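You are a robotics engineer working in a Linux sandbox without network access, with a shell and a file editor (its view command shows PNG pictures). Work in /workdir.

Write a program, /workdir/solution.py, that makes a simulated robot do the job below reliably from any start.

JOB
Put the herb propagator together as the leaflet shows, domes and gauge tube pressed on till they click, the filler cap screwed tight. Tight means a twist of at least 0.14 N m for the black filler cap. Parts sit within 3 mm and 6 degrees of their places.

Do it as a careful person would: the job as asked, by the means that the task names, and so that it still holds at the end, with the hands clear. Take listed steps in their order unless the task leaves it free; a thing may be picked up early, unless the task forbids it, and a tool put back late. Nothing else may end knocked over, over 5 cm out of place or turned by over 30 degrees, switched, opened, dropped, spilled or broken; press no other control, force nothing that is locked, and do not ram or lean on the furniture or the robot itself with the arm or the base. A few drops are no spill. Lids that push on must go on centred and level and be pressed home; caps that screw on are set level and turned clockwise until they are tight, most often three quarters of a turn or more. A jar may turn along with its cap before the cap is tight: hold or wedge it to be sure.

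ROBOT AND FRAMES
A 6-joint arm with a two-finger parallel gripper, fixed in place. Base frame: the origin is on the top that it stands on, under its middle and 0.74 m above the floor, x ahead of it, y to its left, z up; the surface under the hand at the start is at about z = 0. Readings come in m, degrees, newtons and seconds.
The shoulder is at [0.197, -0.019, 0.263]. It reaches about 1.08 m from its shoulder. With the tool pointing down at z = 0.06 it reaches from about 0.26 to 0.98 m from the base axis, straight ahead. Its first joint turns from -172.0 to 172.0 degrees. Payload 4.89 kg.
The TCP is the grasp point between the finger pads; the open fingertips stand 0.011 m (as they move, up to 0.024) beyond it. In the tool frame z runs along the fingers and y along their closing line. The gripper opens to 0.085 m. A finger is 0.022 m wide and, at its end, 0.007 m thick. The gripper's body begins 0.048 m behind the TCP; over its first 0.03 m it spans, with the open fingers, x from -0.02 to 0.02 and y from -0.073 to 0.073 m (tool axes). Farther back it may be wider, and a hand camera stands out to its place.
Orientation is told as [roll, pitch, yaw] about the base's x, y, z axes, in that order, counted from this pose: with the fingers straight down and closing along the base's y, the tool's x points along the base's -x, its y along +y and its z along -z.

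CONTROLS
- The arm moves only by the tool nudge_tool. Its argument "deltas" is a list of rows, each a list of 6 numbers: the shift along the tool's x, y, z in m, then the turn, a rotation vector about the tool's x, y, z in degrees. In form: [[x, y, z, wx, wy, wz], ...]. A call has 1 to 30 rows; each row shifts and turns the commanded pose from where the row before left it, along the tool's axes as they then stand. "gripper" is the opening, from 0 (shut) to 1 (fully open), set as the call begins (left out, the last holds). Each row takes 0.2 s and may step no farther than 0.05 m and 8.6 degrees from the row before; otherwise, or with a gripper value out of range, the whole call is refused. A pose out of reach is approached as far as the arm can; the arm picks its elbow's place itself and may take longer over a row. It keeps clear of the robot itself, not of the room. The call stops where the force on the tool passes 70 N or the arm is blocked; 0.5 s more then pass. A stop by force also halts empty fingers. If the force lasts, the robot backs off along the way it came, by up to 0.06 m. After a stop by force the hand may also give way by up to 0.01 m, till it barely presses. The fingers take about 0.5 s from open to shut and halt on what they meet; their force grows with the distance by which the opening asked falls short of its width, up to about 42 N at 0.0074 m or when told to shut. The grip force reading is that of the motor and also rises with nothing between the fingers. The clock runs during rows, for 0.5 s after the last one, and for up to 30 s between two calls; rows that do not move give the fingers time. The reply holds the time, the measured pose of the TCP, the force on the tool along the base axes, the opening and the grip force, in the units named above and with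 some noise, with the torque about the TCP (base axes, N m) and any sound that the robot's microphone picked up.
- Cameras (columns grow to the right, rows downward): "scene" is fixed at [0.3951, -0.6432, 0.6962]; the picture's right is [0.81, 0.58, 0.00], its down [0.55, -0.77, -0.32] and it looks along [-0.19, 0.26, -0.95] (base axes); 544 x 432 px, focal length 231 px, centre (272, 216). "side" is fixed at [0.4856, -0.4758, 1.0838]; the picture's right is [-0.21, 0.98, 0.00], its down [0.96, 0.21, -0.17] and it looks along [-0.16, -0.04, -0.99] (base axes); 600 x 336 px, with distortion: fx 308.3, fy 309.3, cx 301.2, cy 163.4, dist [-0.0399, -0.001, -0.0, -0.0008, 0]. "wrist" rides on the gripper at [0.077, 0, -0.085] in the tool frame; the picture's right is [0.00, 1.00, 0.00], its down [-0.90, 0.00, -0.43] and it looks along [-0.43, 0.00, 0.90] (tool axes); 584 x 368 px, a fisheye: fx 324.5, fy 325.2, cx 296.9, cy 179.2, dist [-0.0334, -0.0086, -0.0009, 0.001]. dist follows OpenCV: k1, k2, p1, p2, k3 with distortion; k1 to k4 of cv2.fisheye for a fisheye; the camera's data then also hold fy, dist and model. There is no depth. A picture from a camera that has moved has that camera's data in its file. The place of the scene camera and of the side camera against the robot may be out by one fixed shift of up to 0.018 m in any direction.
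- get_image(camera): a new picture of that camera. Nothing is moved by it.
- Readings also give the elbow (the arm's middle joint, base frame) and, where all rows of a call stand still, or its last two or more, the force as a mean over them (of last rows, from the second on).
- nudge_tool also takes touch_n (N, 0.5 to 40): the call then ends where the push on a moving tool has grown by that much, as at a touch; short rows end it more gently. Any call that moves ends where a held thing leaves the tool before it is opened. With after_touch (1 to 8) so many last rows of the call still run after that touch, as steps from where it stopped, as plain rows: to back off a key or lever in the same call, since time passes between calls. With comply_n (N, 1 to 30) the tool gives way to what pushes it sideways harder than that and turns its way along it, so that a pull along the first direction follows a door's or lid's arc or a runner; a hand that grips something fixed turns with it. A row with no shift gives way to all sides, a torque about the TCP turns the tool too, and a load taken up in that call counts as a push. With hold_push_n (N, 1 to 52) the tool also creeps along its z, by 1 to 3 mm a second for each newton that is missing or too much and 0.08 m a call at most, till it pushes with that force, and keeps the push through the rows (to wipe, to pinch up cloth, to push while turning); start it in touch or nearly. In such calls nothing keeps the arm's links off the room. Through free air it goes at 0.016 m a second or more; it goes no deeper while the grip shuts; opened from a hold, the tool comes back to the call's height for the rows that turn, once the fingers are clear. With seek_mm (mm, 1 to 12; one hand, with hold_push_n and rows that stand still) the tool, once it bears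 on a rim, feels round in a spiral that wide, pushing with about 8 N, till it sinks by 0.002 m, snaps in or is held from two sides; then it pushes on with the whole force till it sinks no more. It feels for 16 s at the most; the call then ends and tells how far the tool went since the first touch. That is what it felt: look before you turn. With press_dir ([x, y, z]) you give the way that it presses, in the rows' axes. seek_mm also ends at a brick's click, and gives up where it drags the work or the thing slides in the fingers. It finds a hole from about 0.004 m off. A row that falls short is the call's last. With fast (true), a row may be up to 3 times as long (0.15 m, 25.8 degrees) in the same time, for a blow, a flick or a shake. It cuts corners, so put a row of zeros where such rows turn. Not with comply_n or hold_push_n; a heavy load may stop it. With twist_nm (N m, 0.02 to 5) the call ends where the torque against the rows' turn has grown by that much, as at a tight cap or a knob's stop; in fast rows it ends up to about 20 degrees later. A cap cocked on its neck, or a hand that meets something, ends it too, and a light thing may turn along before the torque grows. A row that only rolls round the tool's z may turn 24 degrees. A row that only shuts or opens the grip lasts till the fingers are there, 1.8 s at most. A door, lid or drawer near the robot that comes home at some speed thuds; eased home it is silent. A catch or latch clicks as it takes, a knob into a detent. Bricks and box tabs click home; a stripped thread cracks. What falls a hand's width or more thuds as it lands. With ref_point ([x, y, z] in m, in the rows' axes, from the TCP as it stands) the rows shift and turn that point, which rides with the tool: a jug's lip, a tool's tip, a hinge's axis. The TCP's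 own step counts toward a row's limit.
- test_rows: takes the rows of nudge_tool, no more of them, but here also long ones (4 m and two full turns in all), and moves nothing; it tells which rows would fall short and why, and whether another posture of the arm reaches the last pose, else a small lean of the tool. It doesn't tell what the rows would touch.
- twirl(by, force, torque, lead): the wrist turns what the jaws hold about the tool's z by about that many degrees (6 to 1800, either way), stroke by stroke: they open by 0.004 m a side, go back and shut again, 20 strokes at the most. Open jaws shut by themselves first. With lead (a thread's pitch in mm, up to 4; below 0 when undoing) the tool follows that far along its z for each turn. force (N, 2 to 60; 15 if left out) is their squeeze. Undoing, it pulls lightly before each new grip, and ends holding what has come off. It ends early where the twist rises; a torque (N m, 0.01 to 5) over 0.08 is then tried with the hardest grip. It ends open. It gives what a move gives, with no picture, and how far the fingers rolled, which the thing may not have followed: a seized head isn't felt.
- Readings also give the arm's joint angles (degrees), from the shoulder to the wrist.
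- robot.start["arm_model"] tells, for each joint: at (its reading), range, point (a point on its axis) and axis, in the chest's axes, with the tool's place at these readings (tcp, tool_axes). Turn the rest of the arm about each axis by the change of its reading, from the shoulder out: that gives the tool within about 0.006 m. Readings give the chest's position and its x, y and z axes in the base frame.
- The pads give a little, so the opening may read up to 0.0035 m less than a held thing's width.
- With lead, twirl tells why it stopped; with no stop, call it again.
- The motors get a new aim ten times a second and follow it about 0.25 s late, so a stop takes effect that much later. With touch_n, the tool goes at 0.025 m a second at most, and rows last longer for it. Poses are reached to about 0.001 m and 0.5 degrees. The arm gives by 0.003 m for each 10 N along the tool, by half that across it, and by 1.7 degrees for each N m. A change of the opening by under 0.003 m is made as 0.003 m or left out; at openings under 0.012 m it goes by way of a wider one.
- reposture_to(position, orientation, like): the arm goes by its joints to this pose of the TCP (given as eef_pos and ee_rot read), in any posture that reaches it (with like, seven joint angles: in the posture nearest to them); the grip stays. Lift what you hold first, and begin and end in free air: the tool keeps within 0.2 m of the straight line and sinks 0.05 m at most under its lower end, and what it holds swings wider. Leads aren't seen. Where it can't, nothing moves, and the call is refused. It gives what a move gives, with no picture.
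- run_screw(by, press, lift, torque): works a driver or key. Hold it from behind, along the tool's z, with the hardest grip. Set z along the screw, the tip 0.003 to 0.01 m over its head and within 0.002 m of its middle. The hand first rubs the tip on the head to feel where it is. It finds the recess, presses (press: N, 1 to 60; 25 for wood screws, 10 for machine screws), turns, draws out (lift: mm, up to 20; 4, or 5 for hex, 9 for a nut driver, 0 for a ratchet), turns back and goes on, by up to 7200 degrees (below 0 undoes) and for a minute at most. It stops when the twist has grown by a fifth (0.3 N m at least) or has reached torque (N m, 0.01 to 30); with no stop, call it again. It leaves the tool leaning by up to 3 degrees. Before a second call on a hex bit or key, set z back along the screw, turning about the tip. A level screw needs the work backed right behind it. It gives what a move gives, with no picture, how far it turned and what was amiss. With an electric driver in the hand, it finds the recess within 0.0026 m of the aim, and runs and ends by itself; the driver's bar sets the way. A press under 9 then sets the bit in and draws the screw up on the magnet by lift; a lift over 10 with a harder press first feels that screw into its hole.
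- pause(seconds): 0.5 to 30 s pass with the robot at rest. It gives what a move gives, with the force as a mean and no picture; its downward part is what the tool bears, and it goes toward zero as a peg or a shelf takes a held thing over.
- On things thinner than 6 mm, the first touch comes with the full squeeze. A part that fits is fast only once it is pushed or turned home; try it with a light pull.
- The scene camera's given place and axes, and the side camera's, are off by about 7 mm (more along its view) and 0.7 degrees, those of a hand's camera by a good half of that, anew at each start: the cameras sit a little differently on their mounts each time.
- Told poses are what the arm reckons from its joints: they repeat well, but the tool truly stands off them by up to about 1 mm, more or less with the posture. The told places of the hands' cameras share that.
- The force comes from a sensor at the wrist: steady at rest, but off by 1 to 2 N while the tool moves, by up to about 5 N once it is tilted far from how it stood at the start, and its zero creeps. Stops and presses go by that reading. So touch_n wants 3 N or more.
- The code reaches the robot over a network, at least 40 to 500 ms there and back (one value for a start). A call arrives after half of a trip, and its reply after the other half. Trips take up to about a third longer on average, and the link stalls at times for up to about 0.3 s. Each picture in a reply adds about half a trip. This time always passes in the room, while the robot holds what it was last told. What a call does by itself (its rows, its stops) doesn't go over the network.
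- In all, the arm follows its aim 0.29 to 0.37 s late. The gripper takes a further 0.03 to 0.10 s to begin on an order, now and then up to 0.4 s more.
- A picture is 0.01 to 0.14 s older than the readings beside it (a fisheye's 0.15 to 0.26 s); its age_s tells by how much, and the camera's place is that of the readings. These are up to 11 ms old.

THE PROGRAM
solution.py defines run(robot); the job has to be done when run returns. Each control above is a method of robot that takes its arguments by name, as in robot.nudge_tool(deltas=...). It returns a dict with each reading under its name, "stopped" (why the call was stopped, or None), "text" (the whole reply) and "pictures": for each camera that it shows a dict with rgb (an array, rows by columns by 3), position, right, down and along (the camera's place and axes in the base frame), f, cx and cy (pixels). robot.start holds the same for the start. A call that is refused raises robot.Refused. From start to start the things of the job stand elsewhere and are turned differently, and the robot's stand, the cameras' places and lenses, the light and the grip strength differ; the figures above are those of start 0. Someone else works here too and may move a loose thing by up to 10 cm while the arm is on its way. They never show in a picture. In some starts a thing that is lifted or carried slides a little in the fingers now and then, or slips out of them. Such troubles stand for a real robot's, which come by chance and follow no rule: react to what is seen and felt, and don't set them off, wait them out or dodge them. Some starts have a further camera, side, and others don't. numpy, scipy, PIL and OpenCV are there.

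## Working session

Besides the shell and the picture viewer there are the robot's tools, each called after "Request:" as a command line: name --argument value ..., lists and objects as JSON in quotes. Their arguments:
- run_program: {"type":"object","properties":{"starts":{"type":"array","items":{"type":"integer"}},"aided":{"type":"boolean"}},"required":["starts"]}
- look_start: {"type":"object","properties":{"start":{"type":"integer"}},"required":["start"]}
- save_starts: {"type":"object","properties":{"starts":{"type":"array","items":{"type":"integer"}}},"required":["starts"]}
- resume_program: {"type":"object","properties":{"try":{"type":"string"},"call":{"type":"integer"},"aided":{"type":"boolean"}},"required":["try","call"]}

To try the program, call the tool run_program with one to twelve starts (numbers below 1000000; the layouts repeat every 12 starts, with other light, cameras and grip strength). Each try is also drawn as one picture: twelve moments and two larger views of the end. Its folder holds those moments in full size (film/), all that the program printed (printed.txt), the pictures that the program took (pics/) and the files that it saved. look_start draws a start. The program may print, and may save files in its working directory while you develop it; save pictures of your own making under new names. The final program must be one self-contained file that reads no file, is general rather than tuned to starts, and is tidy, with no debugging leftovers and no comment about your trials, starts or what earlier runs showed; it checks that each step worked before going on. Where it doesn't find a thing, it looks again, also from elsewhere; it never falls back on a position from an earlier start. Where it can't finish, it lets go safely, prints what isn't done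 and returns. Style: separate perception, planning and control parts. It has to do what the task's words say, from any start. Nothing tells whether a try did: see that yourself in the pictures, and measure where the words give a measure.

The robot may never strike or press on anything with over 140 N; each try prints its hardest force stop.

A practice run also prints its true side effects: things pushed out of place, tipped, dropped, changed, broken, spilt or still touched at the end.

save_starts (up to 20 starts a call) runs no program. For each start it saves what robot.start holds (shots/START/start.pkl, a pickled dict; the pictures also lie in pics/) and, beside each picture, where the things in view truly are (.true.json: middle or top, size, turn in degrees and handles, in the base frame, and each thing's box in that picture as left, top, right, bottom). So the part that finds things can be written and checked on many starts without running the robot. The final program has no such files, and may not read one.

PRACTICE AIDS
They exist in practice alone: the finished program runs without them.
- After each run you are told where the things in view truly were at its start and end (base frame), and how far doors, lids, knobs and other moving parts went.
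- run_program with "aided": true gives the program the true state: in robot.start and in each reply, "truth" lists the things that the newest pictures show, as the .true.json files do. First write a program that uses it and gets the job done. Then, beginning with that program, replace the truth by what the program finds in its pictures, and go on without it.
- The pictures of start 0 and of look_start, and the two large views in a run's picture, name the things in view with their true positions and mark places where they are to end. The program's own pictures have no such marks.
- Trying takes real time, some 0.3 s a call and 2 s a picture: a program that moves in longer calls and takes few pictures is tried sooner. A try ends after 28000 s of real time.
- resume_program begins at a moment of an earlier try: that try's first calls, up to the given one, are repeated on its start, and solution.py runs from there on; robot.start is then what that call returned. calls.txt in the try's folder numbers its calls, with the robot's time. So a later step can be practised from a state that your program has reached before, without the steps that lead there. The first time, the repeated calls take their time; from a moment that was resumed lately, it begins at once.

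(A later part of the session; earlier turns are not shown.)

```bash
cd /workdir && cat src/3_*.py
```

```text
# ======================================================================================================
# Perception
# ======================================================================================================

# Each material spans a line, from pale to deep, in the plane of log(R / G) and log(G / B).
HUES = {WOOD: ((0.135, 0.18), (0.27, 0.48)), PALE: ((-0.07, -0.08), (0.05, 0.07)),
        GREEN: ((-0.12, 0.09), (-0.65, 0.4)), BLUE: ((-0.22, -0.17), (-0.6, -0.35)),
        YELLOW: ((0.16, 0.44), (0.28, 1.6)), ORANGE: ((0.36, 0.28), (0.7, 1.3)), RED: ((0.5, 0.12), (1.4, 0.7))}
WOOD_HUE = np.float32([0.18, 0.25])
PLAN_PIXEL, PLAN_REACH = 0.002, 0.8
MOUNT_SPREAD = (0.004, 0.004, 0.005, 0.4, 0.4, 0.3)
LEAST_SUPPORT = 0.4                 # the share of its outline that must meet an edge for a thing to count as seen


def classify_colours(rgb):
    """Names the material at each pixel, with the wooden top as the reference for cast and brightness."""
    log = np.log(cv2.GaussianBlur(rgb.astype(np.float32), (0, 0), 0.7) + 8)
    hue, light = log[..., :2] - log[..., 1:], log.mean(2)
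    woody = (hue[..., 0] > 0.08) & (hue[..., 0] < 0.32) & (hue[..., 1] > np.maximum(0.13, 0.9 * hue[..., 0]))
    woody &= light > 4.55
    wood, level = (np.median(hue[woody], 0), np.median(light[woody])) if woody.mean() > 0.02 else (WOOD_HUE, 5.0)
    white = (wood - WOOD_HUE) / 2
    for radius in (0.09, 0.05):
        near = (np.linalg.norm(hue - white, axis=2) < radius) & (light > level - 0.2)
        white = (hue[near].sum(0) + 200 * white) / (near.sum() + 200)
    hue = np.float32((hue - white) * np.clip(np.linalg.norm(WOOD_HUE) / np.linalg.norm(wood - white), 0.85, 1.2))
    gaps = []
    for pale, deep in np.float32(list(HUES.values())):
        share = np.clip((hue - pale) @ (deep - pale) / ((deep - pale) ** 2).sum(), 0, 1)
        gaps.append(((hue - pale - share[..., None] * (deep - pale)) ** 2).sum(2))
    labels = np.uint8(list(HUES))[np.argmin(gaps, 0)]
    # Sheen bleaches the wood, so grey is told from it by the warmth of the wood nearby.
    warmth = hue @ unit(WOOD_HUE)
    plain = (labels == WOOD) | (labels == PALE)
    bare = np.float32(plain & (warmth > 0.1))
    nearby = (cv2.blur(warmth * bare, (61, 61)) + 0.003) / (cv2.blur(bare, (61, 61)) + 0.01)
    labels[plain] = np.where(warmth > np.minimum(0.55 * nearby, 0.155), WOOD, PALE)[plain]
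    labels[(labels == PALE) & (light < level - 0.3)] = DARK
    labels[plain & (light < level - 0.9)] = DARK
    return labels


class View:
    """A picture and the camera that took it. The camera's axes are right, down and along."""

    def __init__(self, picture, mount=np.eye(4), opening=None):
        self.picture, self.mount, self.opening = picture, mount, opening
        self.height, self.width = picture["rgb"].shape[:2]
        self.told = shift(*picture["position"])
        axes = np.array([picture[name] for name in ("right", "down", "along")]).T
        self.told[:3, :3] = Rotation.from_matrix(axes).as_matrix()

    def remount(self, mount):
        self.mount = mount
        for derived in ("plan", "blind"):
            self.__dict__.pop(derived, None)

    @property
    def camera(self):
        return self.told @ self.mount

    @property
    def eye(self):
        return self.camera[:3, 3]

    def project(self, points):
        """The pixels of points; those behind the camera land far outside the picture."""
        x, y, z = np.moveaxis(carry(inverse(self.camera), points), -1, 0)
        lens, off_axis = self.picture.get("dist"), np.maximum(np.hypot(x, y), 1e-9)
        if self.picture.get("model") == "fisheye":
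            angle = np.arctan2(off_axis, z)
            radius = angle * np.polyval([*lens[3::-1], 1], angle ** 2)
        else:
            radius = off_axis / np.maximum(z, 1e-6)
            if lens is not None:
                radius = radius * np.polyval([lens[4], lens[1], lens[0], 1], np.minimum(radius, 2) ** 2)
        scale = np.where(z > 0.1 * off_axis, radius, 10) / off_axis
        focal = self.picture["f"], self.picture.get("fy", self.picture["f"])
        return np.stack([x * scale, y * scale], -1) * focal + (self.picture["cx"], self.picture["cy"])

    @cached_property
    def blind(self):
        """The pixels that show the fingers or the picture's border."""
        mask = np.ones((self.height, self.width), np.uint8)
        mask[3:-3, 3:-3] = 0
        if self.opening is not None:
            balls = hand_balls(round(self.opening, 3))
            centres = carry(self.told @ inverse(CAMERA_IN_TOOL), balls[:, :3])
            sizes = 1.3 * balls[:, 3] * self.picture["f"] / np.linalg.norm(centres - self.eye, axis=1) + 3
            for (column, row), size in zip(self.project(centres), sizes):
                cv2.circle(mask, (int(column), int(row)), int(size), 1, -1)
        return mask

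    def shows(self, points):
        column, row = np.moveaxis(self.project(points).round().astype(int), -1, 0)
        return self.blind[row.clip(0, self.height - 1), column.clip(0, self.width - 1)] == 0

    @cached_property
    def tones(self):
        lab = cv2.cvtColor(self.picture["rgb"].astype(np.float32) / 255, cv2.COLOR_RGB2Lab)
        return cv2.GaussianBlur(lab, (0, 0), 0.7) * np.float32([1, 2, 2])

    @cached_property
    def plan(self):
        return Plan(self)


class Plan:
    """A picture's materials, cast onto the table top as seen from the camera."""

    def __init__(self, view):
        self.eye = view.eye.copy()
        reach = min(PLAN_REACH, 2.6 * self.eye[2])
        self.origin = self.eye[:2] - reach
        ticks = np.arange(0, 2 * reach, PLAN_PIXEL)
        x, y = np.meshgrid(self.origin[0] + ticks, self.origin[1] + ticks)
        pixels = view.project(np.stack([x, y, 0 * x], -1)).astype(np.float32)
        labels = np.where(view.blind, HIDDEN, classify_colours(view.picture["rgb"])).astype(np.uint8)
        self.labels = cv2.remap(labels, pixels, None, cv2.INTER_NEAREST, borderValue=HIDDEN)

    def cast(self, points):
        """The plan's pixels behind points."""
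        drop = self.eye[2] / np.maximum(self.eye[2] - points[..., 2:], 0.12 * self.eye[2])
        return (self.eye[:2] + (points[..., :2] - self.eye[:2]) * drop - self.origin) / PLAN_PIXEL

    def at(self, labels, points):
        """The materials that are seen at a table of points."""
        return cv2.remap(labels, np.float32(self.cast(points)), None, cv2.INTER_NEAREST, borderValue=HIDDEN)

    def place(self, pixel, height):
        """The point at this height that is seen against a pixel of the plan."""
        ground = self.origin + np.asarray(pixel) * PLAN_PIXEL
        return ground + (self.eye[:2] - ground) * height / self.eye[2]

    def without(self, things):
        """The materials, with all that these things cover marked as hidden."""
        labels = self.labels.copy()
        for thing in things:
            for solid in [solid for solid, _ in thing.shape.paint] or thing.shape.solids:
                hull = cv2.convexHull(self.cast(carry(thing.pose, solid.corners)).round().astype(np.int32))
                cv2.fillConvexPoly(labels, hull, HIDDEN)
                cv2.polylines(labels, [hull], True, HIDDEN, 3)
        return labels


def sights_of(views, known):
    """Each view's plan, and its materials where no known thing covers them."""
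    return [(view.plan, view.plan.without(known)) for view in views]


def window(labels, low, size):
    """A part of a plan, hidden where it runs over the border."""
    move = np.float32([[1, 0, -low[0]], [0, 1, -low[1]]])
    return cv2.warpAffine(labels, move, tuple(map(int, size)), flags=cv2.INTER_NEAREST, borderValue=HIDDEN)


def match_colours(plan, labels, shape, pose, reach):
    """Slides the shape's coloured silhouette over the plan. Returns the best agreement (0 to 1) and pose."""
    stride = 1 + int(shape.radius / 0.07)
    pieces = [(carry(pose, solid.corners), colours) for solid, colours in shape.paint]
    height = pieces[0][0][:, 2].mean()
    pieces.sort(key=lambda piece: piece[0][:, 2].mean())
    hulls = [plan.cast(corners) / stride for corners, _ in pieces]
    low = np.floor(np.min([hull.min(0) for hull in hulls], 0)) - 5
    size = (np.max([hull.max(0) for hull in hulls], 0) - low + 6).astype(int)
    groups = list({colours for _, colours in pieces})
    drawing = np.zeros(size[::-1], np.uint8)
    for hull, (_, colours) in zip(hulls, pieces):
        points = cv2.convexHull(((hull - low) * 8).round().astype(np.int32))
        cv2.fillConvexPoly(drawing, points, 1 + groups.index(colours), shift=3)
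    body = np.uint8(drawing > 0)
    surround = cv2.dilate(body, np.ones((9, 9))) - cv2.dilate(body, np.ones((3, 3)))
    slack = int(reach / PLAN_PIXEL / stride) + 1
    seen = window(labels, (low - slack) * stride, (size + 2 * slack) * stride)[::stride, ::stride]
    visible = np.float32(seen != HIDDEN)

    def share(values, mask, doubt):
        """The mean of the values under the mask; hidden pixels count a little, at the doubtful value."""
        mask = np.float32(mask)
        known = cv2.matchTemplate(visible, mask, cv2.TM_CCORR)
        unknown = 0.35 * (mask.sum() - known)
        return (cv2.matchTemplate(np.float32(values), mask, cv2.TM_CCORR) + doubt * unknown) / (known + unknown)

    masks = [(colours, drawing == 1 + index) for index, colours in enumerate(groups) if colours]
    masks = [(colours, mask) for colours, mask in masks if mask.sum() > 3]
    inside = np.average([share(np.isin(seen, colours), mask, 0.0) for colours, mask in masks], 0,
                        [mask.sum() ** 0.25 for _, mask in masks])
    apart = np.where(seen == WOOD, 1.0, 0.5) * ~np.isin(seen, (*shape.paint[0][1], HIDDEN))
    scores = inside * share(apart, surround, 0.6)
    row, column = np.unravel_index(scores.argmax(), scores.shape)
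    offset = (np.array([column, row]) - slack) * stride * PLAN_PIXEL * (1 - height / plan.eye[2])
    return float(scores[row, column]), shift(*offset) @ pose


def match_turned(plan, labels, shape, attitude, place, reach, floor=0.0):
    """The best match of a shape that lies near a place, over all its headings."""
    if shape.spin == 0 and lean(attitude) < 1:
        _, pose = match_colours(plan, labels, shape, shape.resting(attitude, *place, floor), reach)
        return match_colours(plan, labels, shape, pose, 0.3 * shape.radius)
    step = 10 if shape.radius > 0.07 else 15
    best = max((match_colours(plan, labels, shape, shape.resting(turn(z=angle) @ attitude, *place, floor), reach)
                for angle in range(0, 360 // max(shape.spin, 1), step)), key=lambda match: match[0])
    for angle in (step / 2, step / 4, step / 8):
        centre = shift(*carry(best[1], shape.middle))
        turned = [centre @ turn(z=sign * angle) @ inverse(centre) @ best[1] for sign in (-1, 0, 1)]
        best = max((match_colours(plan, labels, shape, pose, 0.15 * shape.radius) for pose in turned),
                   key=lambda match: match[0])
    return best


def colour_spots(plan, labels, shape, count):
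    """Places where the shape's key colour stands out in a patch of about its size."""
    solid, colours = shape.paint[0]
    spread = np.sqrt(np.prod(np.ptp(solid.corners, axis=0)[:2])) / PLAN_PIXEL / 2 / 2.5
    mask = cv2.resize(np.float32(labels == colours[0]), None, fx=0.5, fy=0.5, interpolation=cv2.INTER_AREA)
    strength = cv2.GaussianBlur(mask, (0, 0), spread) - cv2.GaussianBlur(mask, (0, 0), 2.2 * spread)
    peaks = np.argwhere((strength == cv2.dilate(strength, np.ones((int(3 * spread) | 1,) * 2))) & (strength > 0.05))
    peaks = peaks[np.argsort(-strength[tuple(peaks.T)])]
    height = solid.corners[:, 2].mean()
    return [plan.place(2 * peak[::-1] + 0.5, height) for peak in peaks[:count]]


def colour_agreement(sights, shape, pose):
    """How well the plans bear out a shape at a pose (0 to 1), the near and clear ones counting most."""
    points, scores, weights = carry(pose, shape.surface), [0.0], [1e-3]
    for plan, labels in sights:
        shown = np.mean(plan.at(labels, points[None]) != HIDDEN)
        if shown > 0.2:
            scores.append(match_colours(plan, labels, shape, pose, 0.006 + 0.03 * shape.radius)[0])
            weights.append(shown ** 2 / np.sum((plan.eye - points.mean(0)) ** 2))
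    return np.average(scores, weights=weights)


def detect(sights, shape, attitude, near=None, reach=np.inf, floor=0.0):
    """Matches (agreement, pose) of a shape that lies in an attitude, the best first and one for each place."""
    matches = []
    for plan, labels in sights:
        spots = colour_spots(plan, labels, shape, 20)
        spots = [spot for spot in spots if near is None or np.linalg.norm(spot - near[:2]) < reach + shape.radius]
        for spot in spots[:3 if shape.radius > 0.12 else 8]:
            score, pose = match_turned(plan, labels, shape, attitude, spot, 0.75 * shape.radius, floor)
            if score > 0.15:
                matches.append((colour_agreement(sights, shape, pose), pose))
    found = []
    for agreement, pose in sorted(matches, key=lambda match: -match[0]):
        middle = carry(pose, shape.middle)
        if all(np.linalg.norm(middle - carry(other, shape.middle)) > shape.radius for _, other in found):
            found.append((agreement, pose))
    return found


def detect_leaflet(sights):
    """The best match (agreement, pose) of the easel, whose foot is a straight pale edge on the wood."""
    poses = [np.eye(4)]
    for plan, labels in sights:
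        border = np.uint8(labels == PALE) & cv2.dilate(np.uint8(labels == WOOD), np.ones((5, 5)))
        lines = cv2.HoughLinesP(border, 1, np.radians(0.5), 50, minLineLength=50, maxLineGap=10)
        for ends in () if lines is None else plan.origin + PLAN_PIXEL * lines.reshape(-1, 2, 2):
            for side in (90, -90):
                foot = shift(*ends.mean(0)) @ turn(z=heading(ends[1] - ends[0]) + side)
                poses += [foot @ shift(y=along) for along in np.arange(-0.17, 0.17, 0.008)]
    poses, scores = np.array(poses), 1.0
    for marks, colours in leaflet_marks():
        points = np.einsum("pij,mj->pmi", poses[:, :3, :3], marks) + poses[:, None, :3, 3]
        seen = np.hstack([plan.at(labels, points) for plan, labels in sights])
        scores = scores * (np.isin(seen, colours).sum(1) + 0.1 * len(marks)) / ((seen != HIDDEN).sum(1) + 0.4 * len(marks))
    return scores.max() ** 0.5, poses[scores.argmax()]


def bareness(plans, spot, radius):
    """How much of the square round a spot the plans show to be the bare wooden top."""
    points = np.array([(*radius * np.array(offset) + spot[:2], 0) for offset in product(np.linspace(-0.8, 0.8, 7), repeat=2)])
    seen = np.array([plan.at(plan.labels, points[None])[0] for plan in plans])
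    return (seen == WOOD).any(0).mean()


def in_sight(points, eye, things):
    """Which points no thing hides from the eye."""
    steps = np.r_[np.arange(1.5, 20, 1.5), np.arange(20, 100, 4), np.arange(100, 400, 12)] * MM
    lengths = np.linalg.norm(eye - points, axis=1)
    rays = points[:, None] + np.minimum(steps, lengths[:, None])[..., None] * unit(eye - points)[:, None]
    free = np.ones(len(points), bool)
    for thing in things:
        free[free] = thing.distance(rays[free], 0.0).min(1, initial=1.0) > -0.4 * MM
    return free


class Trace:
    """How strongly a picture shows an edge at each offset across points of a thing's predicted outline."""
    STEP = 0.5

    def __init__(self, view, thing, others, reach):
        eye = carry(inverse(thing.pose), view.eye)
        lines = [line for solid in thing.shape.edges for line in solid.outline(eye)]
        edge_count = sum(len(points) for points, _ in lines)
        for radius, height in thing.shape.bands:
            points, outward = thing.shape.solids[0].circle(radius * MM, height * MM, 40)
            facing = (unit(eye - points) * outward).sum(1) > 0.25
            lines.append((points[facing], np.cross((0, 0, 1), outward[facing])))
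        points = carry(thing.pose, np.concatenate([points for points, _ in lines]))
        ways = np.concatenate([ways for _, ways in lines]) @ thing.pose[:3, :3].T
        wanted = view.shows(points) & (abs((unit(view.eye - points) * ways).sum(1)) < 0.94)
        wanted[wanted] = in_sight(points[wanted], view.eye, [thing] + [other for other in others if other is not thing])
        self.points, self.is_band = points[wanted], (np.arange(len(points)) >= edge_count)[wanted]
        pixels = view.project(self.points)
        along = unit(view.project(self.points + 1e-4 * ways[wanted]) - pixels)
        across = along[:, ::-1] * (-1, 1)
        self.gradient = np.stack([((view.project(self.points + step) - pixels) * across).sum(1) / 1e-5
                                  for step in 1e-5 * np.eye(3)], 1)
        self.offsets = np.arange(-reach, reach + self.STEP, self.STEP)
        self.strength = np.zeros((len(pixels), len(self.offsets)))
        if len(pixels):
            self.measure(view, pixels, along, across)

    def measure(self, view, pixels, along, across):
        offsets = np.r_[self.offsets[0] - self.STEP * np.arange(4, 0, -1), self.offsets,
                        self.offsets[-1] + self.STEP * np.arange(1, 5)]
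        grid = pixels[:, None] + offsets[:, None] * across[:, None]
        tones = np.mean([cv2.remap(view.tones, np.float32(grid + step * along[:, None]), None, cv2.INTER_CUBIC,
                                   borderMode=cv2.BORDER_REPLICATE) for step in (-2, -1, 0, 1, 2)], 0)
        steps = np.linalg.norm(tones[:, 6:-2] - tones[:, 2:-6], axis=2)
        dips = np.maximum(np.minimum(tones[:, 8:, 0], tones[:, :-8, 0]) - tones[:, 4:-4, 0], 0)
        self.strength = np.where(self.is_band[:, None], 2 * dips, steps)

    def jacobian(self, frame):
        """How many pixels each point moves across its edge as the thing shifts and turns in this frame."""
        torque = np.cross(self.points - frame[:3, 3], self.gradient) * np.radians(1)
        return np.hstack([self.gradient @ frame[:3, :3], torque @ frame[:3, :3]])


def solve_edges(traces, jacobian, spread, used):
    """The step that lays the outlines onto the pictures' edges, and which of their points then meet one.

    spread is how far each unknown may be off, and used how far it has been moved already.
    """
    offsets, strength = traces[0].offsets, np.concatenate([trace.strength for trace in traces])
    votes = strength ** 2 / (strength ** 2 + 8.0 ** 2)
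    rows, random = np.arange(len(strength)), np.random.default_rng(0)
    scaled, step = jacobian * spread, np.zeros(len(spread))
    used = used / np.maximum(spread, 1e-12)
    width = min(1.0, 0.6 * offsets[-1] / max(np.sqrt((scaled ** 2).sum(1).mean()), 1e-9))
    for narrowing in (1.0, 0.5, 0.25):
        trials = step + width * narrowing * np.vstack([0 * step, random.normal(size=(600, len(step)))])
        columns = ((trials @ scaled.T - offsets[0]) / Trace.STEP).round().astype(int)
        gains = votes[rows, columns.clip(0, len(offsets) - 1)] * ((columns >= 0) & (columns < len(offsets)))
        step = trials[(gains.sum(1) - 0.004 * len(rows) * ((trials + used) ** 2).sum(1)).argmax()]
    before, peak, after = strength[:, :-2], strength[:, 1:-1], strength[:, 2:]
    is_peak = (peak >= before) & (peak > after) & (peak > 3.0)
    places = offsets[1:-1] + Trace.STEP * 0.5 * (before - after) / np.minimum(before - 2 * peak + after, -1e-6)
    for scale in (1.5, 1.0, 0.7, 0.5, 0.5):
        misses = places - (scaled @ step)[:, None]
        trust = is_peak * votes[:, 1:-1] / (1 + (misses / scale) ** 2) ** 2
        chosen = trust.argmax(1)
        miss, weight = misses[rows, chosen] * is_peak[rows, chosen], trust[rows, chosen]
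        normal = scaled.T @ (scaled * weight[:, None]) + np.eye(len(step))
        step = step + np.linalg.solve(normal, scaled.T @ (weight * miss) - step - used)
    tolerance = np.concatenate([np.maximum(1.1, 0.35 * MM * np.linalg.norm(trace.gradient, axis=1)) for trace in traces])
    return step * spread, is_peak[rows, chosen] & (abs(miss) < tolerance)


@dataclass
class Group:
    """Things that move as one, and how far they may be off along and about the axes of a frame."""
    things: list
    frame: np.ndarray
    spread: tuple


def fit_edges(views, groups, others, reaches, mount_spread=(0,) * 6):
    """Moves the groups, and if asked the camera on its mount, onto the edges that the views show.

    Each round searches a reach in pixels. Returns the share of the outlines in sight that met an edge.
    """
    spread = np.concatenate([group.spread for group in groups] + [mount_spread]).astype(float)
    used = np.zeros(len(spread))
    for reach in reaches:
        traces, blocks = [], []
        for view, (index, group) in product(views, enumerate(groups)):
            for thing in group.things:
                trace = Trace(view, thing, others, reach)
                block = np.zeros((len(trace.points), len(spread)))
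                block[:, 6 * index:6 * index + 6] = trace.jacobian(group.frame)
                block[:, -6:] = -trace.jacobian(view.camera)
                traces.append(trace)
                blocks.append(block)
        if sum(map(len, blocks)) < 8:
            return 0.0
        step, agrees = solve_edges(traces, np.vstack(blocks), spread, used)
        used += step
        for index, group in enumerate(groups):
            move = group.frame @ displacement(step[6 * index:6 * index + 6]) @ inverse(group.frame)
            group.frame = move @ group.frame
            for thing in group.things:
                thing.pose = move @ thing.pose
        for view in views:
            if any(mount_spread):
                view.remount(view.mount @ displacement(step[-6:]))
    return agrees.sum() / (len(agrees) + 4)


def on_level(shifted, turned):
    """The spread of a thing that can only slide and turn on what it stands on."""
    return shifted, shifted, 0, 0, 0, turned


@dataclass
class Guess:
    """How things may have moved since they were last seen."""
    spread: tuple                   # along and about the base's axes, or else those of the tool
    reaches: tuple                  # in pixels, round by round
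    handicap: float = 0.0           # by how much it must fit better than a smaller move
    in_tool: bool = False


STANDING = [Guess(on_level(0.0006, 0.3), (4, 3)), Guess(on_level(0.0025, 1.5), (16, 6, 3), 0.12)]
IN_PLAY = [Guess(on_level(0.0006, 0.15), (4, 3)), Guess(on_level(0.0018, 0.5), (14, 6, 3), 0.08)]
SNUG = [Guess(on_level(0.0004, 0.1), (3, 3))]
ASKEW = STANDING + [Guess((0.003, 0.003, 0.003, 4, 4, 2), (20, 8, 3), 0.2)]
HELD = [Guess((0.0001, 0.0001, 0.0006, 0.1, 0.1, 0.1), (4, 3)),
        Guess((0.0001, 0.0001, 0.004, 0.1, 0.1, 0.1), (24, 6, 3), 0.06),
        Guess((0.003, 0.0004, 0.003, 0.5, 3, 0.7), (14, 6, 3), 0.15, True),
        Guess((0.009, 0.001, 0.009, 1.5, 9, 2), (40, 14, 6, 3), 0.25, True)]


class Scene:
    """Where everything stands, as far as the pictures have shown."""

    def __init__(self):
        self.mount = np.eye(4)                      # how the hand camera sits off its told place
        self.things = list(STAND)
        self.assembly = {}                          # the trough and all in it, each with what it sits on
        self.plans = set()                          # what has been seen of the top

    def others(self, *things):
        return [other for other in self.things if other.pose is not None and other not in things]

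    def with_riders(self, thing):
        """A thing and all that sits on it."""
        return [thing, *chain(*(self.with_riders(part) for part, base in self.assembly.items() if base is thing))]

    def fit(self, views, things, spread, frame, reaches):
        """Lays things that move as one onto their edges; returns the share of the outline that met one."""
        return fit_edges(views, [Group(things, frame, spread)], self.others(), reaches)

    def settle(self, view, things, guesses, tool=None):
        """Follows things that move as one by the guess that best explains a view; returns its support."""
        before, best = [thing.pose for thing in things], (-1.0, 0.0, None)
        for guess in guesses:
            if best[0] < 0.95 - guess.handicap:
                frame = tool if guess.in_tool else shift(*things[0].middle)
                support = self.fit([view], things, guess.spread, frame, guess.reaches)
                best = max(best, (support - guess.handicap, support, [thing.pose for thing in things]),
                           key=lambda result: result[0])
                set_poses(things, before)
        set_poses(things, best[2] if best[1] > LEAST_SUPPORT else before)
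        return best[1]

    def follow_assembly(self, view, base):
        """Follows the assembly as a whole, then the deck within its play, and last the base of the next part."""
        whole = list(self.assembly)
        support = self.settle(view, whole, STANDING)
        decked = [part for deck in whole if deck.shape is DECK for part in self.with_riders(deck)]
        if decked and support > LEAST_SUPPORT:
            self.settle(view, [thing for thing in whole if thing not in decked], IN_PLAY)
            self.settle(view, decked, IN_PLAY)
            if base in decked[1:]:
                self.settle(view, self.with_riders(base), SNUG)
        return support

    def calibrate(self, far, near, trough):
        """Finds how the camera sits on the hand, and which way the trough points, from views all round it."""
        results = []
        for pose in (trough.pose, trough.pose @ turn(z=180)):
            trough.pose = pose
            far[0].remount(self.mount)
            for views in (far, far + near, far + near):
                for view in views:
                    view.remount(far[0].mount)
                support = fit_edges(views, [Group([trough], trough.pose, on_level(0.006, 1))], self.others(),
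                                    (16, 8, 3), MOUNT_SPREAD)
            results.append((support, trough.pose, far[0].mount))
        support, trough.pose, self.mount = max(results, key=lambda result: result[0])
        for view in far + near:
            view.remount(self.mount)
        return support

    def search(self, views, part, attitudes, reach=np.inf):
        """The best match (score, pose) of a part on the top, by its colours and then by its edges."""
        others, floor = self.others(part), 0.0
        if part in self.assembly:
            others, floor = self.others(*self.assembly), part.pose[2, 3]
        sights, best = sights_of(views, others), (0.0, None)
        self.plans.update(view.plan for view in views)
        near = part.middle if reach < np.inf else None
        for attitude in attitudes:
            matches = detect(sights, part.shape, attitude, near, reach, floor)
            for agreement, pose in matches[:3]:
                if agreement < max(0.2, 0.6 * matches[0][0]):
                    break
                centre = shift(*carry(pose, part.shape.middle))
                has_ends = part.shape.spin == 1 or lean(attitude) > 45
                for end_for_end in (0, 180) if has_ends else (0,):
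                    trial = Thing(part.name, part.shape, centre @ turn(z=end_for_end) @ inverse(centre) @ pose)
                    spread = on_level(0.005, min(8, 0.3 / part.shape.radius))
                    support = fit_edges(views, [Group([trial], centre, spread)], others, (14, 6, 3))
                    score = np.sqrt(support * colour_agreement(sights, part.shape, trial.pose))
                    best = max(best, (score, trial.pose), key=lambda match: match[0])
        return best


def set_poses(things, poses):
    for thing, pose in zip(things, poses):
        thing.pose = pose
```

```bash
cd /workdir && cat src/4_*.py
```

```text
# ======================================================================================================
# Planning
# ======================================================================================================

FIRST_JOINT = np.array([0.06, 0, 0.263])
UPPER_ARM, FOREARM, SIDE_STEP, WRIST_LINK, HAND_LENGTH = 0.425, 0.392, 0.134, 0.1, 0.242
JOINT_RANGE = np.array([(-122, -90, 16, -60, 15, -171), (116, 105, 159, 265, 165, 171)])
FOREARM_RADII = (0.062, 0.064, 0.064, 0.058, 0.05, 0.046, 0.05, 0.06, 0.069, 0.071, 0.064)
LINK_BALLS = [np.array([(0, 0.145, z, 0.078) for z in np.linspace(0, UPPER_ARM, 9)]),
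              np.array([(0, 0.007, z, radius) for z, radius in zip(np.linspace(0, FOREARM, 11), FOREARM_RADII)]
                       + [(0, 0.05, 0, 0.062), (0, -0.02, FOREARM, 0.046)]),
              np.array([(0, -0.06, 0, 0.052)] + [(0, 0, z, 0.052) for z in (-0.02, 0.02, 0.06, 0.105)])]
ROW_LENGTH, ROW_ANGLE = 0.045, 8.0
APPROACH = 0.08                     # how far the hand stands back from a part to look at it
ROOM = 0.012                        # what is kept free round the robot on its way
TRAVEL_HEIGHT = 0.085               # hand and load pass over anything that stands loose on the top


def link_frames(joints):
    """The poses of the upper arm, the forearm, the wrist and the tool."""
    base, shoulder, elbow, pitch, sway, roll = joints
    upper = shift(*FIRST_JOINT) @ turn(z=base) @ turn(y=shoulder)
    fore = upper @ shift(z=UPPER_ARM) @ turn(y=elbow)
    wrist = fore @ shift(y=SIDE_STEP, z=FOREARM) @ turn(y=90 - pitch)
    tool = wrist @ shift(z=WRIST_LINK) @ turn(y=90) @ turn(x=sway - 90) @ turn(z=roll) @ shift(z=HAND_LENGTH)
    return upper, fore, wrist, tool


def solve_joints(tool):
    """The joint angles, with the elbow up, that bring the tool to a pose; None if there are none."""
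    wrist = carry(tool, (0, 0, -HAND_LENGTH)) - FIRST_JOINT
    if np.hypot(*wrist[:2]) < SIDE_STEP + 0.02:
        return None
    base = heading(wrist) - np.degrees(np.arcsin(SIDE_STEP / np.hypot(*wrist[:2])))
    across, _, fingers = (turn(z=-base) @ tool)[:3, :3].T
    link = unit(np.array([-fingers[2], 0, fingers[0]]))
    out, _, up = carry(turn(z=-base), wrist) - WRIST_LINK * link
    cosine = (out ** 2 + up ** 2 - UPPER_ARM ** 2 - FOREARM ** 2) / (2 * UPPER_ARM * FOREARM)
    if abs(cosine) > 1:
        return None
    elbow = np.degrees(np.arccos(cosine))
    shoulder = heading((up, out)) - heading((UPPER_ARM + FOREARM * cosine, FOREARM * np.sqrt(1 - cosine ** 2)))
    pitch = shoulder + elbow + heading(link[::2])
    roll = heading((-across @ link, across @ np.cross(link, fingers)))
    joints = np.array([(base + 180) % 360 - 180, shoulder, elbow, pitch, np.degrees(np.arccos(fingers[1])), roll])
    return joints if (joints >= JOINT_RANGE[0]).all() and (joints <= JOINT_RANGE[1]).all() else None


def placed(pose, balls):
    return np.column_stack([carry(pose, balls[:, :3]), balls[:, 3]])


def least_gap(balls, obstacles):
    return min((thing.distance(balls[:, :3], 0.09) - balls[:, 3]).min() for thing in obstacles)


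def gap_between(balls, others):
    return (np.linalg.norm(balls[:, None, :3] - others[:, :3], axis=2) - balls[:, 3:] - others[:, 3]).min()


def robot_gap(tools, opening, obstacles):
    """The least room round the hand and the arm over these poses of the tool; below 0 if one is out of reach."""
    hand, arm, own = [], [], 1.0
    for tool in tools:
        joints = solve_joints(tool)
        if joints is None:
            return -1.0
        upper, fore, wrist = (placed(frame, balls) for frame, balls in zip(link_frames(joints), LINK_BALLS))
        body = placed(tool, WRIST_BALLS)
        own = min(own, gap_between(body, upper), gap_between(body[3:], fore) - 0.002)
        hand += [placed(tool, hand_balls(round(opening, 3))), body]
        arm += [upper[3:], fore, wrist]
    balls = np.concatenate(hand + arm)
    return min(own, least_gap(balls, obstacles), (balls[:, 2] - balls[:, 3]).min())


@dataclass
class Load:
    """A thing in the fingers."""
    thing: Thing
    in_tool: np.ndarray
    width: float

    @property
    def grip(self):
        return Grip(inverse(self.in_tool), self.width, 0.0)

    def gap(self, tools, obstacles):
        points = np.concatenate([carry(tool @ self.in_tool, self.thing.shape.surface) for tool in tools])
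        return least_gap(np.column_stack([points, np.zeros(len(points))]), obstacles)


def straight_line(start, end, length=ROW_LENGTH, angle=ROW_ANGLE):
    """Poses, a row apart, from one pose (left out) to another."""
    step, (distance, swing) = difference(start, end), separation(start, end)
    count = 1 + int(max(distance / length, swing / angle))
    return [start @ displacement(step * index / count) for index in range(1, count + 1)]


def joint_line(start, end):
    """Poses, a row apart, along which all joints turn evenly; None if an end is out of reach."""
    first, last = solve_joints(start), solve_joints(end)
    if first is None or last is None:
        return None
    poses, share = [start], 0.0
    while share < 1:
        step = 1 - share
        while True:
            pose = link_frames(first + (share + step) * (last - first))[-1]
            excess = max(np.divide(separation(poses[-1], pose), (ROW_LENGTH, ROW_ANGLE)))
            if excess <= 1 and step * abs(last - first).max() < 12:
                break
            step /= max(1.03 * excess, 1.1)
        poses.append(pose)
        share += step + 1e-9
    return poses[1:]


def routes(start, end, opening, obstacles, load=None):
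    """Ways between two poses that keep well clear of everything, the lowest first; each is legs of poses."""
    def gap(poses):
        return min(robot_gap(poses, opening, obstacles), load.gap(poses, obstacles) if load else 1.0)

    def raised(pose, height, pull):
        lowest = carry(pose, hand_balls(round(opening, 3))[:, :3])[:, 2].min()
        if load:
            lowest = min(lowest, carry(pose @ load.in_tool, load.thing.shape.corners)[:, 2].min())
        outward = pose[:2, 3] - FIRST_JOINT[:2]
        return shift(*pull * (0.55 * unit(outward) - outward), max(0.0, height - lowest)) @ pose

    def room_at(pose):
        """The room to keep on the way from a pose that may itself have little."""
        room = gap([pose])
        return min(ROOM, room - 0.3 * abs(room) - 0.0003)

    def climb(pose):
        """Short steps that lead from a tight place up and into the open."""
        steps = [shift(*0.012 * unit(np.array(way))) for way in product((-1, 0, 1), (-1, 0, 1), (0, 1)) if any(way)]
        steps += [shift(*FIRST_JOINT) @ turn(z=angle) @ shift(*-FIRST_JOINT) for angle in (1.5, -1.5)]
        poses, room = [pose], room_at(pose)
        while len(poses) < 25 and gap(straight_line(poses[-1], raised(poses[-1], TRAVEL_HEIGHT, 0), 0.02)) < ROOM:
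            rated = [(gap([step @ poses[-1]]), step @ poses[-1]) for step in steps]
            least, best = max(rated, key=lambda option: min(option[0], 2 * ROOM) + 0.3 * option[1][2, 3])
            if least < room:
                break
            poses.append(best)
        return poses

    def way_up(poses, height, pull):
        top = raised(poses[-1], height, pull)
        return gap([top]) >= ROOM and gap(straight_line(poses[-1], top, 0.02)) >= room_at(poses[-1]) and [top]

    heights = TRAVEL_HEIGHT + np.array([0, 0.025, 0.05, 0.08, 0.12, 0.17, 0.25, 0.33])
    for cramped in (False, True):
        leaving, coming = (climb(pose) if cramped else [pose] for pose in (start, end))
        for height, pull in product(heights, (0, 0.25, 0.6)):
            first = way_up(leaving, height, pull)
            last = first and way_up(coming, height, pull)
            middle = last and joint_line(*first, *last)
            if middle and gap(middle) >= ROOM:
                legs = [leaving[1:], *straight_legs(leaving[-1], *first), middle, *straight_legs(*last, coming[-1]),
                        coming[-2::-1]]
                yield [leg for leg in legs if leg]


def ways(start, end, *conditions):
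    """A few routes between two poses, and then detours by a place in the open."""
    yield from islice(routes(start, end, *conditions), 5)
    ends = solve_joints(start), solve_joints(end)
    for share in (1.0, 0.75, 0.5) if all(joints is not None for joints in ends) else ():
        base, *_, roll = np.mean(ends, 0)
        halt = link_frames((share * base, 15, 100, 115, 90, roll))[-1]
        for there, onward in zip(routes(start, halt, *conditions), islice(routes(halt, end, *conditions), 1)):
            yield there + onward


def straight_legs(*corners):
    return [straight_line(start, end, 0.03) for start, end in zip(corners, corners[1:]) if not np.allclose(start, end)]


def standing_back(tool):
    return tool @ shift(z=-APPROACH)


@dataclass(eq=False)
class Grip:
    pose: np.ndarray                # of the tool, in the part's frame
    width: float
    cost: float                     # how much less sure it is than the best one
    rough: bool = False             # then the part shifts as the fingers shut, and is only taken elsewhere


def both_ways(*tilts):
    return sorted({sign * tilt for tilt in tilts for sign in (1, -1)}, key=abs)


def grips(frame, width, depth, tilts, cost=0.0):
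    """Grips that close along a frame's y, lean about it and reach a depth past its origin (millimetres)."""
    reach = shift(z=depth * MM - fingertip(width * MM))
    return [Grip(frame @ TOOL_DOWN @ turn(y=tilt) @ reach, width * MM, cost) for tilt in tilts]


def grips_down_to(floor, width, tilts, cost=0.0):
    """Grips on an upright round part that keep the pads' lowest corner at a height and near its axis."""
    def corner(tilt):
        side = 1 if tilt >= 0 else -1
        return shift(side * (PAD - 19 * abs(tilt) / 90) * MM, 0, floor * MM), shift(side * PAD * MM)

    return [Grip(low @ TOOL_DOWN @ turn(y=tilt) @ middle @ shift(z=-fingertip(width * MM)), width * MM, cost)
            for tilt in tilts for low, middle in [corner(tilt)]]


def grips_across(height, width, past, tilts, cost=0.0):
    """Grips on a round part that may be lying: the pads' leading corner goes only so far past its axis."""
    return [grip for tilt, angle in zip(tilts, np.radians(np.abs(tilts)))
            for grip in grips(shift(z=height * MM), width, (past - PAD * abs(np.cos(angle))) / np.sin(angle), [tilt], cost)]


PAD = 11                            # half a finger's breadth, in millimetres
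LEANS, ACROSS = both_ways(0, 10, 20, 30, 45, 60), both_ways(45, 60, 75, 90, 105, 120, 135)
GRIPS = {
    WICK: [grip for x, depth in product((0, 30, -30, 60, -60), (8, 5))
           for grip in grips(shift(x * MM, 0, 18.5 * MM), 34, depth, LEANS[:9], abs(x) / 60 + (8 - depth) / 3)]
    + [replace(grip, rough=True) for x, roll in product((0, 40, -40), (12, -12))
       for grip in grips(shift(x * MM, 0, 18.5 * MM) @ turn(x=roll), 35, 9, LEANS[:3], 2 + abs(x) / 60)],
    FLOAT: grips_down_to(47, 6, LEANS + both_ways(75)) + grips_across(24, 6, 6, ACROSS[:8], 3),
    DECK: [grip for side in (90, -90) for grip in grips(shift(7.5 * MM, 0, 19 * MM) @ turn(z=side), 29, 12, [0])]
    + [replace(grip, pose=shift(RING_PLACES[YELLOW] * MM) @ turn(z=side) @ grip.pose)
       for side in (0, 180, 30, 210, -30, 150) for grip in grips_down_to(8, 55.2, LEANS[:9], 2)],
    TUBE: grips_down_to(34, 24.6, LEANS[:5]) + grips_across(29, 24.6, 8, both_ways(30) + ACROSS)
    + grips_across(27, 24.6, 5, ACROSS, 3) + grips(shift(z=24 * MM) @ turn(x=90), 50, 3, [0], 2),
    CAP: grips_down_to(5, 35.6, LEANS) + grips(shift(z=8 * MM) @ turn(x=90), 16, 6, [0], 3),
    DOME: grips_down_to(52.5, 14, LEANS + both_ways(75)) + grips_down_to(14, 53, both_ways(45, 60, 70, 78), 4)
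    + grips_across(20, 53, 10, ACROSS[:8], 4),
    **{shape: grips_down_to(42.5, 56, LEANS + both_ways(75)) + grips_across(44, 56, 10, ACROSS[2:], 3)
       for shape in POTS.values()},
}
REACHING_ROOM, RELEASE_ROOM = 0.018, 0.007          # how much wider than the part the fingers open


@dataclass
class Site:
    """A pose at which a part is to be taken or left, and what limits the hand there."""
    part: Thing
    pose: np.ndarray
    obstacles: list
    leaving: bool = False           # then the part comes down from above, and the fingers open only a little
    is_seat: bool = False           # then the grip has to be sure, and upright enough to press
    shunned: list = ()              # poses of the tool that have gone wrong

    def opening(self, width):
        return min(width + (RELEASE_ROOM if self.leaving else REACHING_ROOM), FULL_OPENING)

    def gap(self, tool, width):
        """The least room round the robot as it comes and goes."""
        opening = self.opening(width)
        above = [shift(z=height) @ tool for height in (0, 0.03, 0.07)]
        least = 1.0
        for tools, breadth in (([tool], opening), ([tool @ shift(z=-0.025), standing_back(tool)], opening),
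                               (above if self.leaving else [tool], width)):
            least = least if least < 0 else min(least, robot_gap(tools, breadth, self.obstacles))
        return least

    def candidates(self, grip):
        """The poses (cost, tool) in reach that hold the part in a grip, the cheapest first."""
        rated = []
        for likeness in () if grip.rough and self.is_seat else self.part.shape.likenesses:
            tool = self.pose @ likeness @ grip.pose
            slant = lean(tool @ TOOL_DOWN)
            joints = solve_joints(tool) if slant <= (47 if self.is_seat else 80) else None
            if joints is not None:
                failures = sum((np.array(separation(tool, other)) < (0.015, 25)).all() for other in self.shunned)
                rated.append((grip.cost + (slant / 25) ** 2 + slant / 50 + (joints[5] / 200) ** 2 + 10 * failures, tool))
        return sorted(rated, key=lambda hold: hold[0])

    def hold(self, grip, budget=np.inf):
        """The cheapest (cost, tool) that holds the part in a grip and touches nothing; or None."""
        best = None
        for cost, tool in self.candidates(grip):
            if cost >= budget:
                break
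            gap = self.gap(tool, grip.width)
            cost += 0.006 / np.clip(gap, 1e-6, 0.02) - 0.3
            if gap > 0.001 and cost < budget:
                best, budget = (cost, tool), cost
        return best


def plan_transfer(start, goal):
    """The grip, and the tool's pose at the start, that best take a part from one site to another; or None."""
    def least_cost(site, grip):
        return min((cost for cost, _ in site.candidates(grip)), default=np.inf)

    bounds = [(least_cost(start, grip), least_cost(goal, grip), grip) for grip in GRIPS[start.part.shape]]
    best, budget = None, np.inf
    for first, last, grip in sorted(bounds, key=lambda bound: bound[0] + bound[1]):
        pick = first + last < budget and start.hold(grip, budget - last)
        place = pick and goal.hold(grip, budget - pick[0])
        if place:
            best, budget = (grip, pick[1]), pick[0] + place[0]
    return best


def resting_places(shape, spots):
    """Poses in which a shape can be put down on some free spots of the top."""
    attitudes = [np.eye(4)] + shape.rests
    for attitude, spot in product(attitudes, spots):
        is_round = shape.spin == 0 and lean(attitude) < 1
        for angle in (0,) if is_round else range(0, 360, 45):
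            yield shape.resting(turn(z=angle) @ attitude, *spot)


def plan_stopover(start, goal, spots):
    """A site on the top where a part can be left, and taken again in a grip that suits its goal; or None."""
    firsts, lasts = ([grip for grip in GRIPS[start.part.shape] if site.hold(grip)] for site in (start, goal))
    for budget, pose in product((6, 12), resting_places(start.part.shape, spots) if firsts and lasts else ()):
        stopover = replace(start, pose=pose, leaving=True)
        if any(replace(start, pose=pose).hold(grip, budget) for grip in lasts) and any(map(stopover.hold, firsts)):
            return stopover
    return None


def free_spots(plans, near, radius, obstacles):
    """Places on the bare top, clear of everything by a radius and with room for the arm, the nearest first."""
    grid = np.array(list(product(np.arange(-0.8, 0.8, 0.04), repeat=2)))
    grid = grid[abs(np.linalg.norm(grid, axis=1) - 0.58) < 0.2] + FIRST_JOINT[:2]
    points = np.column_stack([grid, np.full(len(grid), 0.01)])
    points = points[np.min([thing.distance(points, radius) for thing in obstacles], 0) > radius]
    for x, y, _ in sorted(points, key=lambda point: np.linalg.norm(point - near)):
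        hand = shift(x, y, 0.05) @ turn(z=heading((x, y))) @ TOOL_DOWN
        if bareness(plans, (x, y), radius) > 0.95 and robot_gap([hand], 0.05, obstacles) > 2 * ROOM:
            yield x, y


def viewpoints(target, height, start, obstacles):
    """Poses of the tool from which the hand camera looks down on a point from a height, the handiest first."""
    rated, now = [], solve_joints(start)
    for side, slope, roll in product(range(0, 360, 30), (25.5, 5, 40, 55), (0, 45, -45, 90, -90)):
        camera = (shift(*target) @ turn(z=side) @ TOOL_DOWN @ turn(y=-slope) @ turn(z=90 + roll)
                  @ shift(z=-height / np.cos(np.radians(slope))))
        tool = camera @ inverse(CAMERA_IN_TOOL)
        joints = solve_joints(tool)
        if joints is not None:
            way = 0 if now is None else abs(joints - now).max()
            rated.append((lean(tool @ TOOL_DOWN) / 12 + (slope / 35) ** 2 + way / 120 + (joints[5] / 170) ** 2, tool))
    for _, tool in sorted(rated, key=lambda option: option[0]):
        if robot_gap([tool], FULL_OPENING, obstacles) > 0.015:
            if in_sight(np.array([target]), carry(tool, CAMERA_IN_TOOL[:3, 3]), obstacles)[0]:
                yield tool


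def handy(place):
    """The point on the top nearest to a place over which the arm is neither folded nor stretched."""
    outward = place[:2] - FIRST_JOINT[:2]
    return np.r_[FIRST_JOINT[:2] + unit(outward) * np.clip(np.linalg.norm(outward), 0.42, 0.7), 0]


def lookouts(place, height, start):
    """Four poses over a place, or as near it as is handy, that look to all sides."""
    over = shift(*handy(place)) @ shift(z=height)
    ahead = solve_joints(over @ turn(z=heading(place)) @ TOOL_DOWN)
    if ahead is None:
        return []
    poses = [over @ turn(z=ahead[0] - roll) @ TOOL_DOWN for roll in (-135, -45, 45, 135)]
    return sorted([poses, poses[::-1]], key=lambda order: abs(solve_joints(order[0]) - solve_joints(start))[5])[0]


def offsets_round(tool, radius=0.0016):
    """Level shifts that search round the tool's place, first where its camera judges worst, and lead back."""
    ahead = heading(tool[:3, 1]) + 90
    return [carry(turn(z=ahead + angle), (radius, 0, 0))[:2] for angle in (0, 180, 60, 240, 120, 300)] + [(0, 0)]


def nearest_likeness(shape, goal, pose):
    """Of all poses in which the shape looks as it does at the goal, the one nearest to a pose."""
    relative = inverse(goal) @ pose
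    angle = heading((relative[0, 0] + relative[1, 1], relative[1, 0] - relative[0, 1]))
    if shape.spin:
        angle = round(angle * shape.spin / 360) * 360 / shape.spin
    return goal @ turn(z=angle)


@dataclass
class Step:
    """One step of the leaflet. Heights count from the seat."""
    part: Thing
    base: Thing                     # what the part goes onto
    seat: tuple                     # its place there, in millimetres
    clear: float                    # at this height it is above all that it might meet
    near: float                     # and at this one just above what guides it
    fastening: str = None
    slack: float = 0.002            # if it bears higher than this, it has missed its seat

    @property
    def goal(self):
        return self.base.pose @ shift(*np.array(self.seat) * MM)


def leaflet_steps(trough):
    deck = Thing("pot deck", DECK)
    names = {ORANGE: "orange", YELLOW: "yellow", BLUE: "blue"}
    pots = {colour: Thing(f"{name} pot", POTS[colour]) for colour, name in names.items()}
    return [Step(Thing("wick bar", WICK), trough, (0, 0, 5.8), 0.07, 0.01),
            Step(Thing("float", FLOAT), trough, (135, 0, 6), 0.07, 0.01),
            Step(deck, trough, (28.5, 0, 46.3), 0.06, 0.033, slack=0.003),
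            Step(Thing("gauge tube", TUBE), deck, (COLLAR_PLACE, 0, 5.2), 0.045, 0.017, "click", 0.006),
            Step(Thing("filler cap", CAP), trough, (NECK_PLACE, 0, 61.3), 0.045, 0.016, "screw", 0.0035),
            *(Step(pot, deck, (RING_PLACES[colour], 0, -21.4), 0.065, 0.025, slack=0.003)
              for colour, pot in pots.items()),
            *(Step(Thing(f"dome of the {pot.name}", DOME), pot, (0, 0, 47), 0.045, 0.013, "click", 0.003)
              for pot in pots.values())]
```

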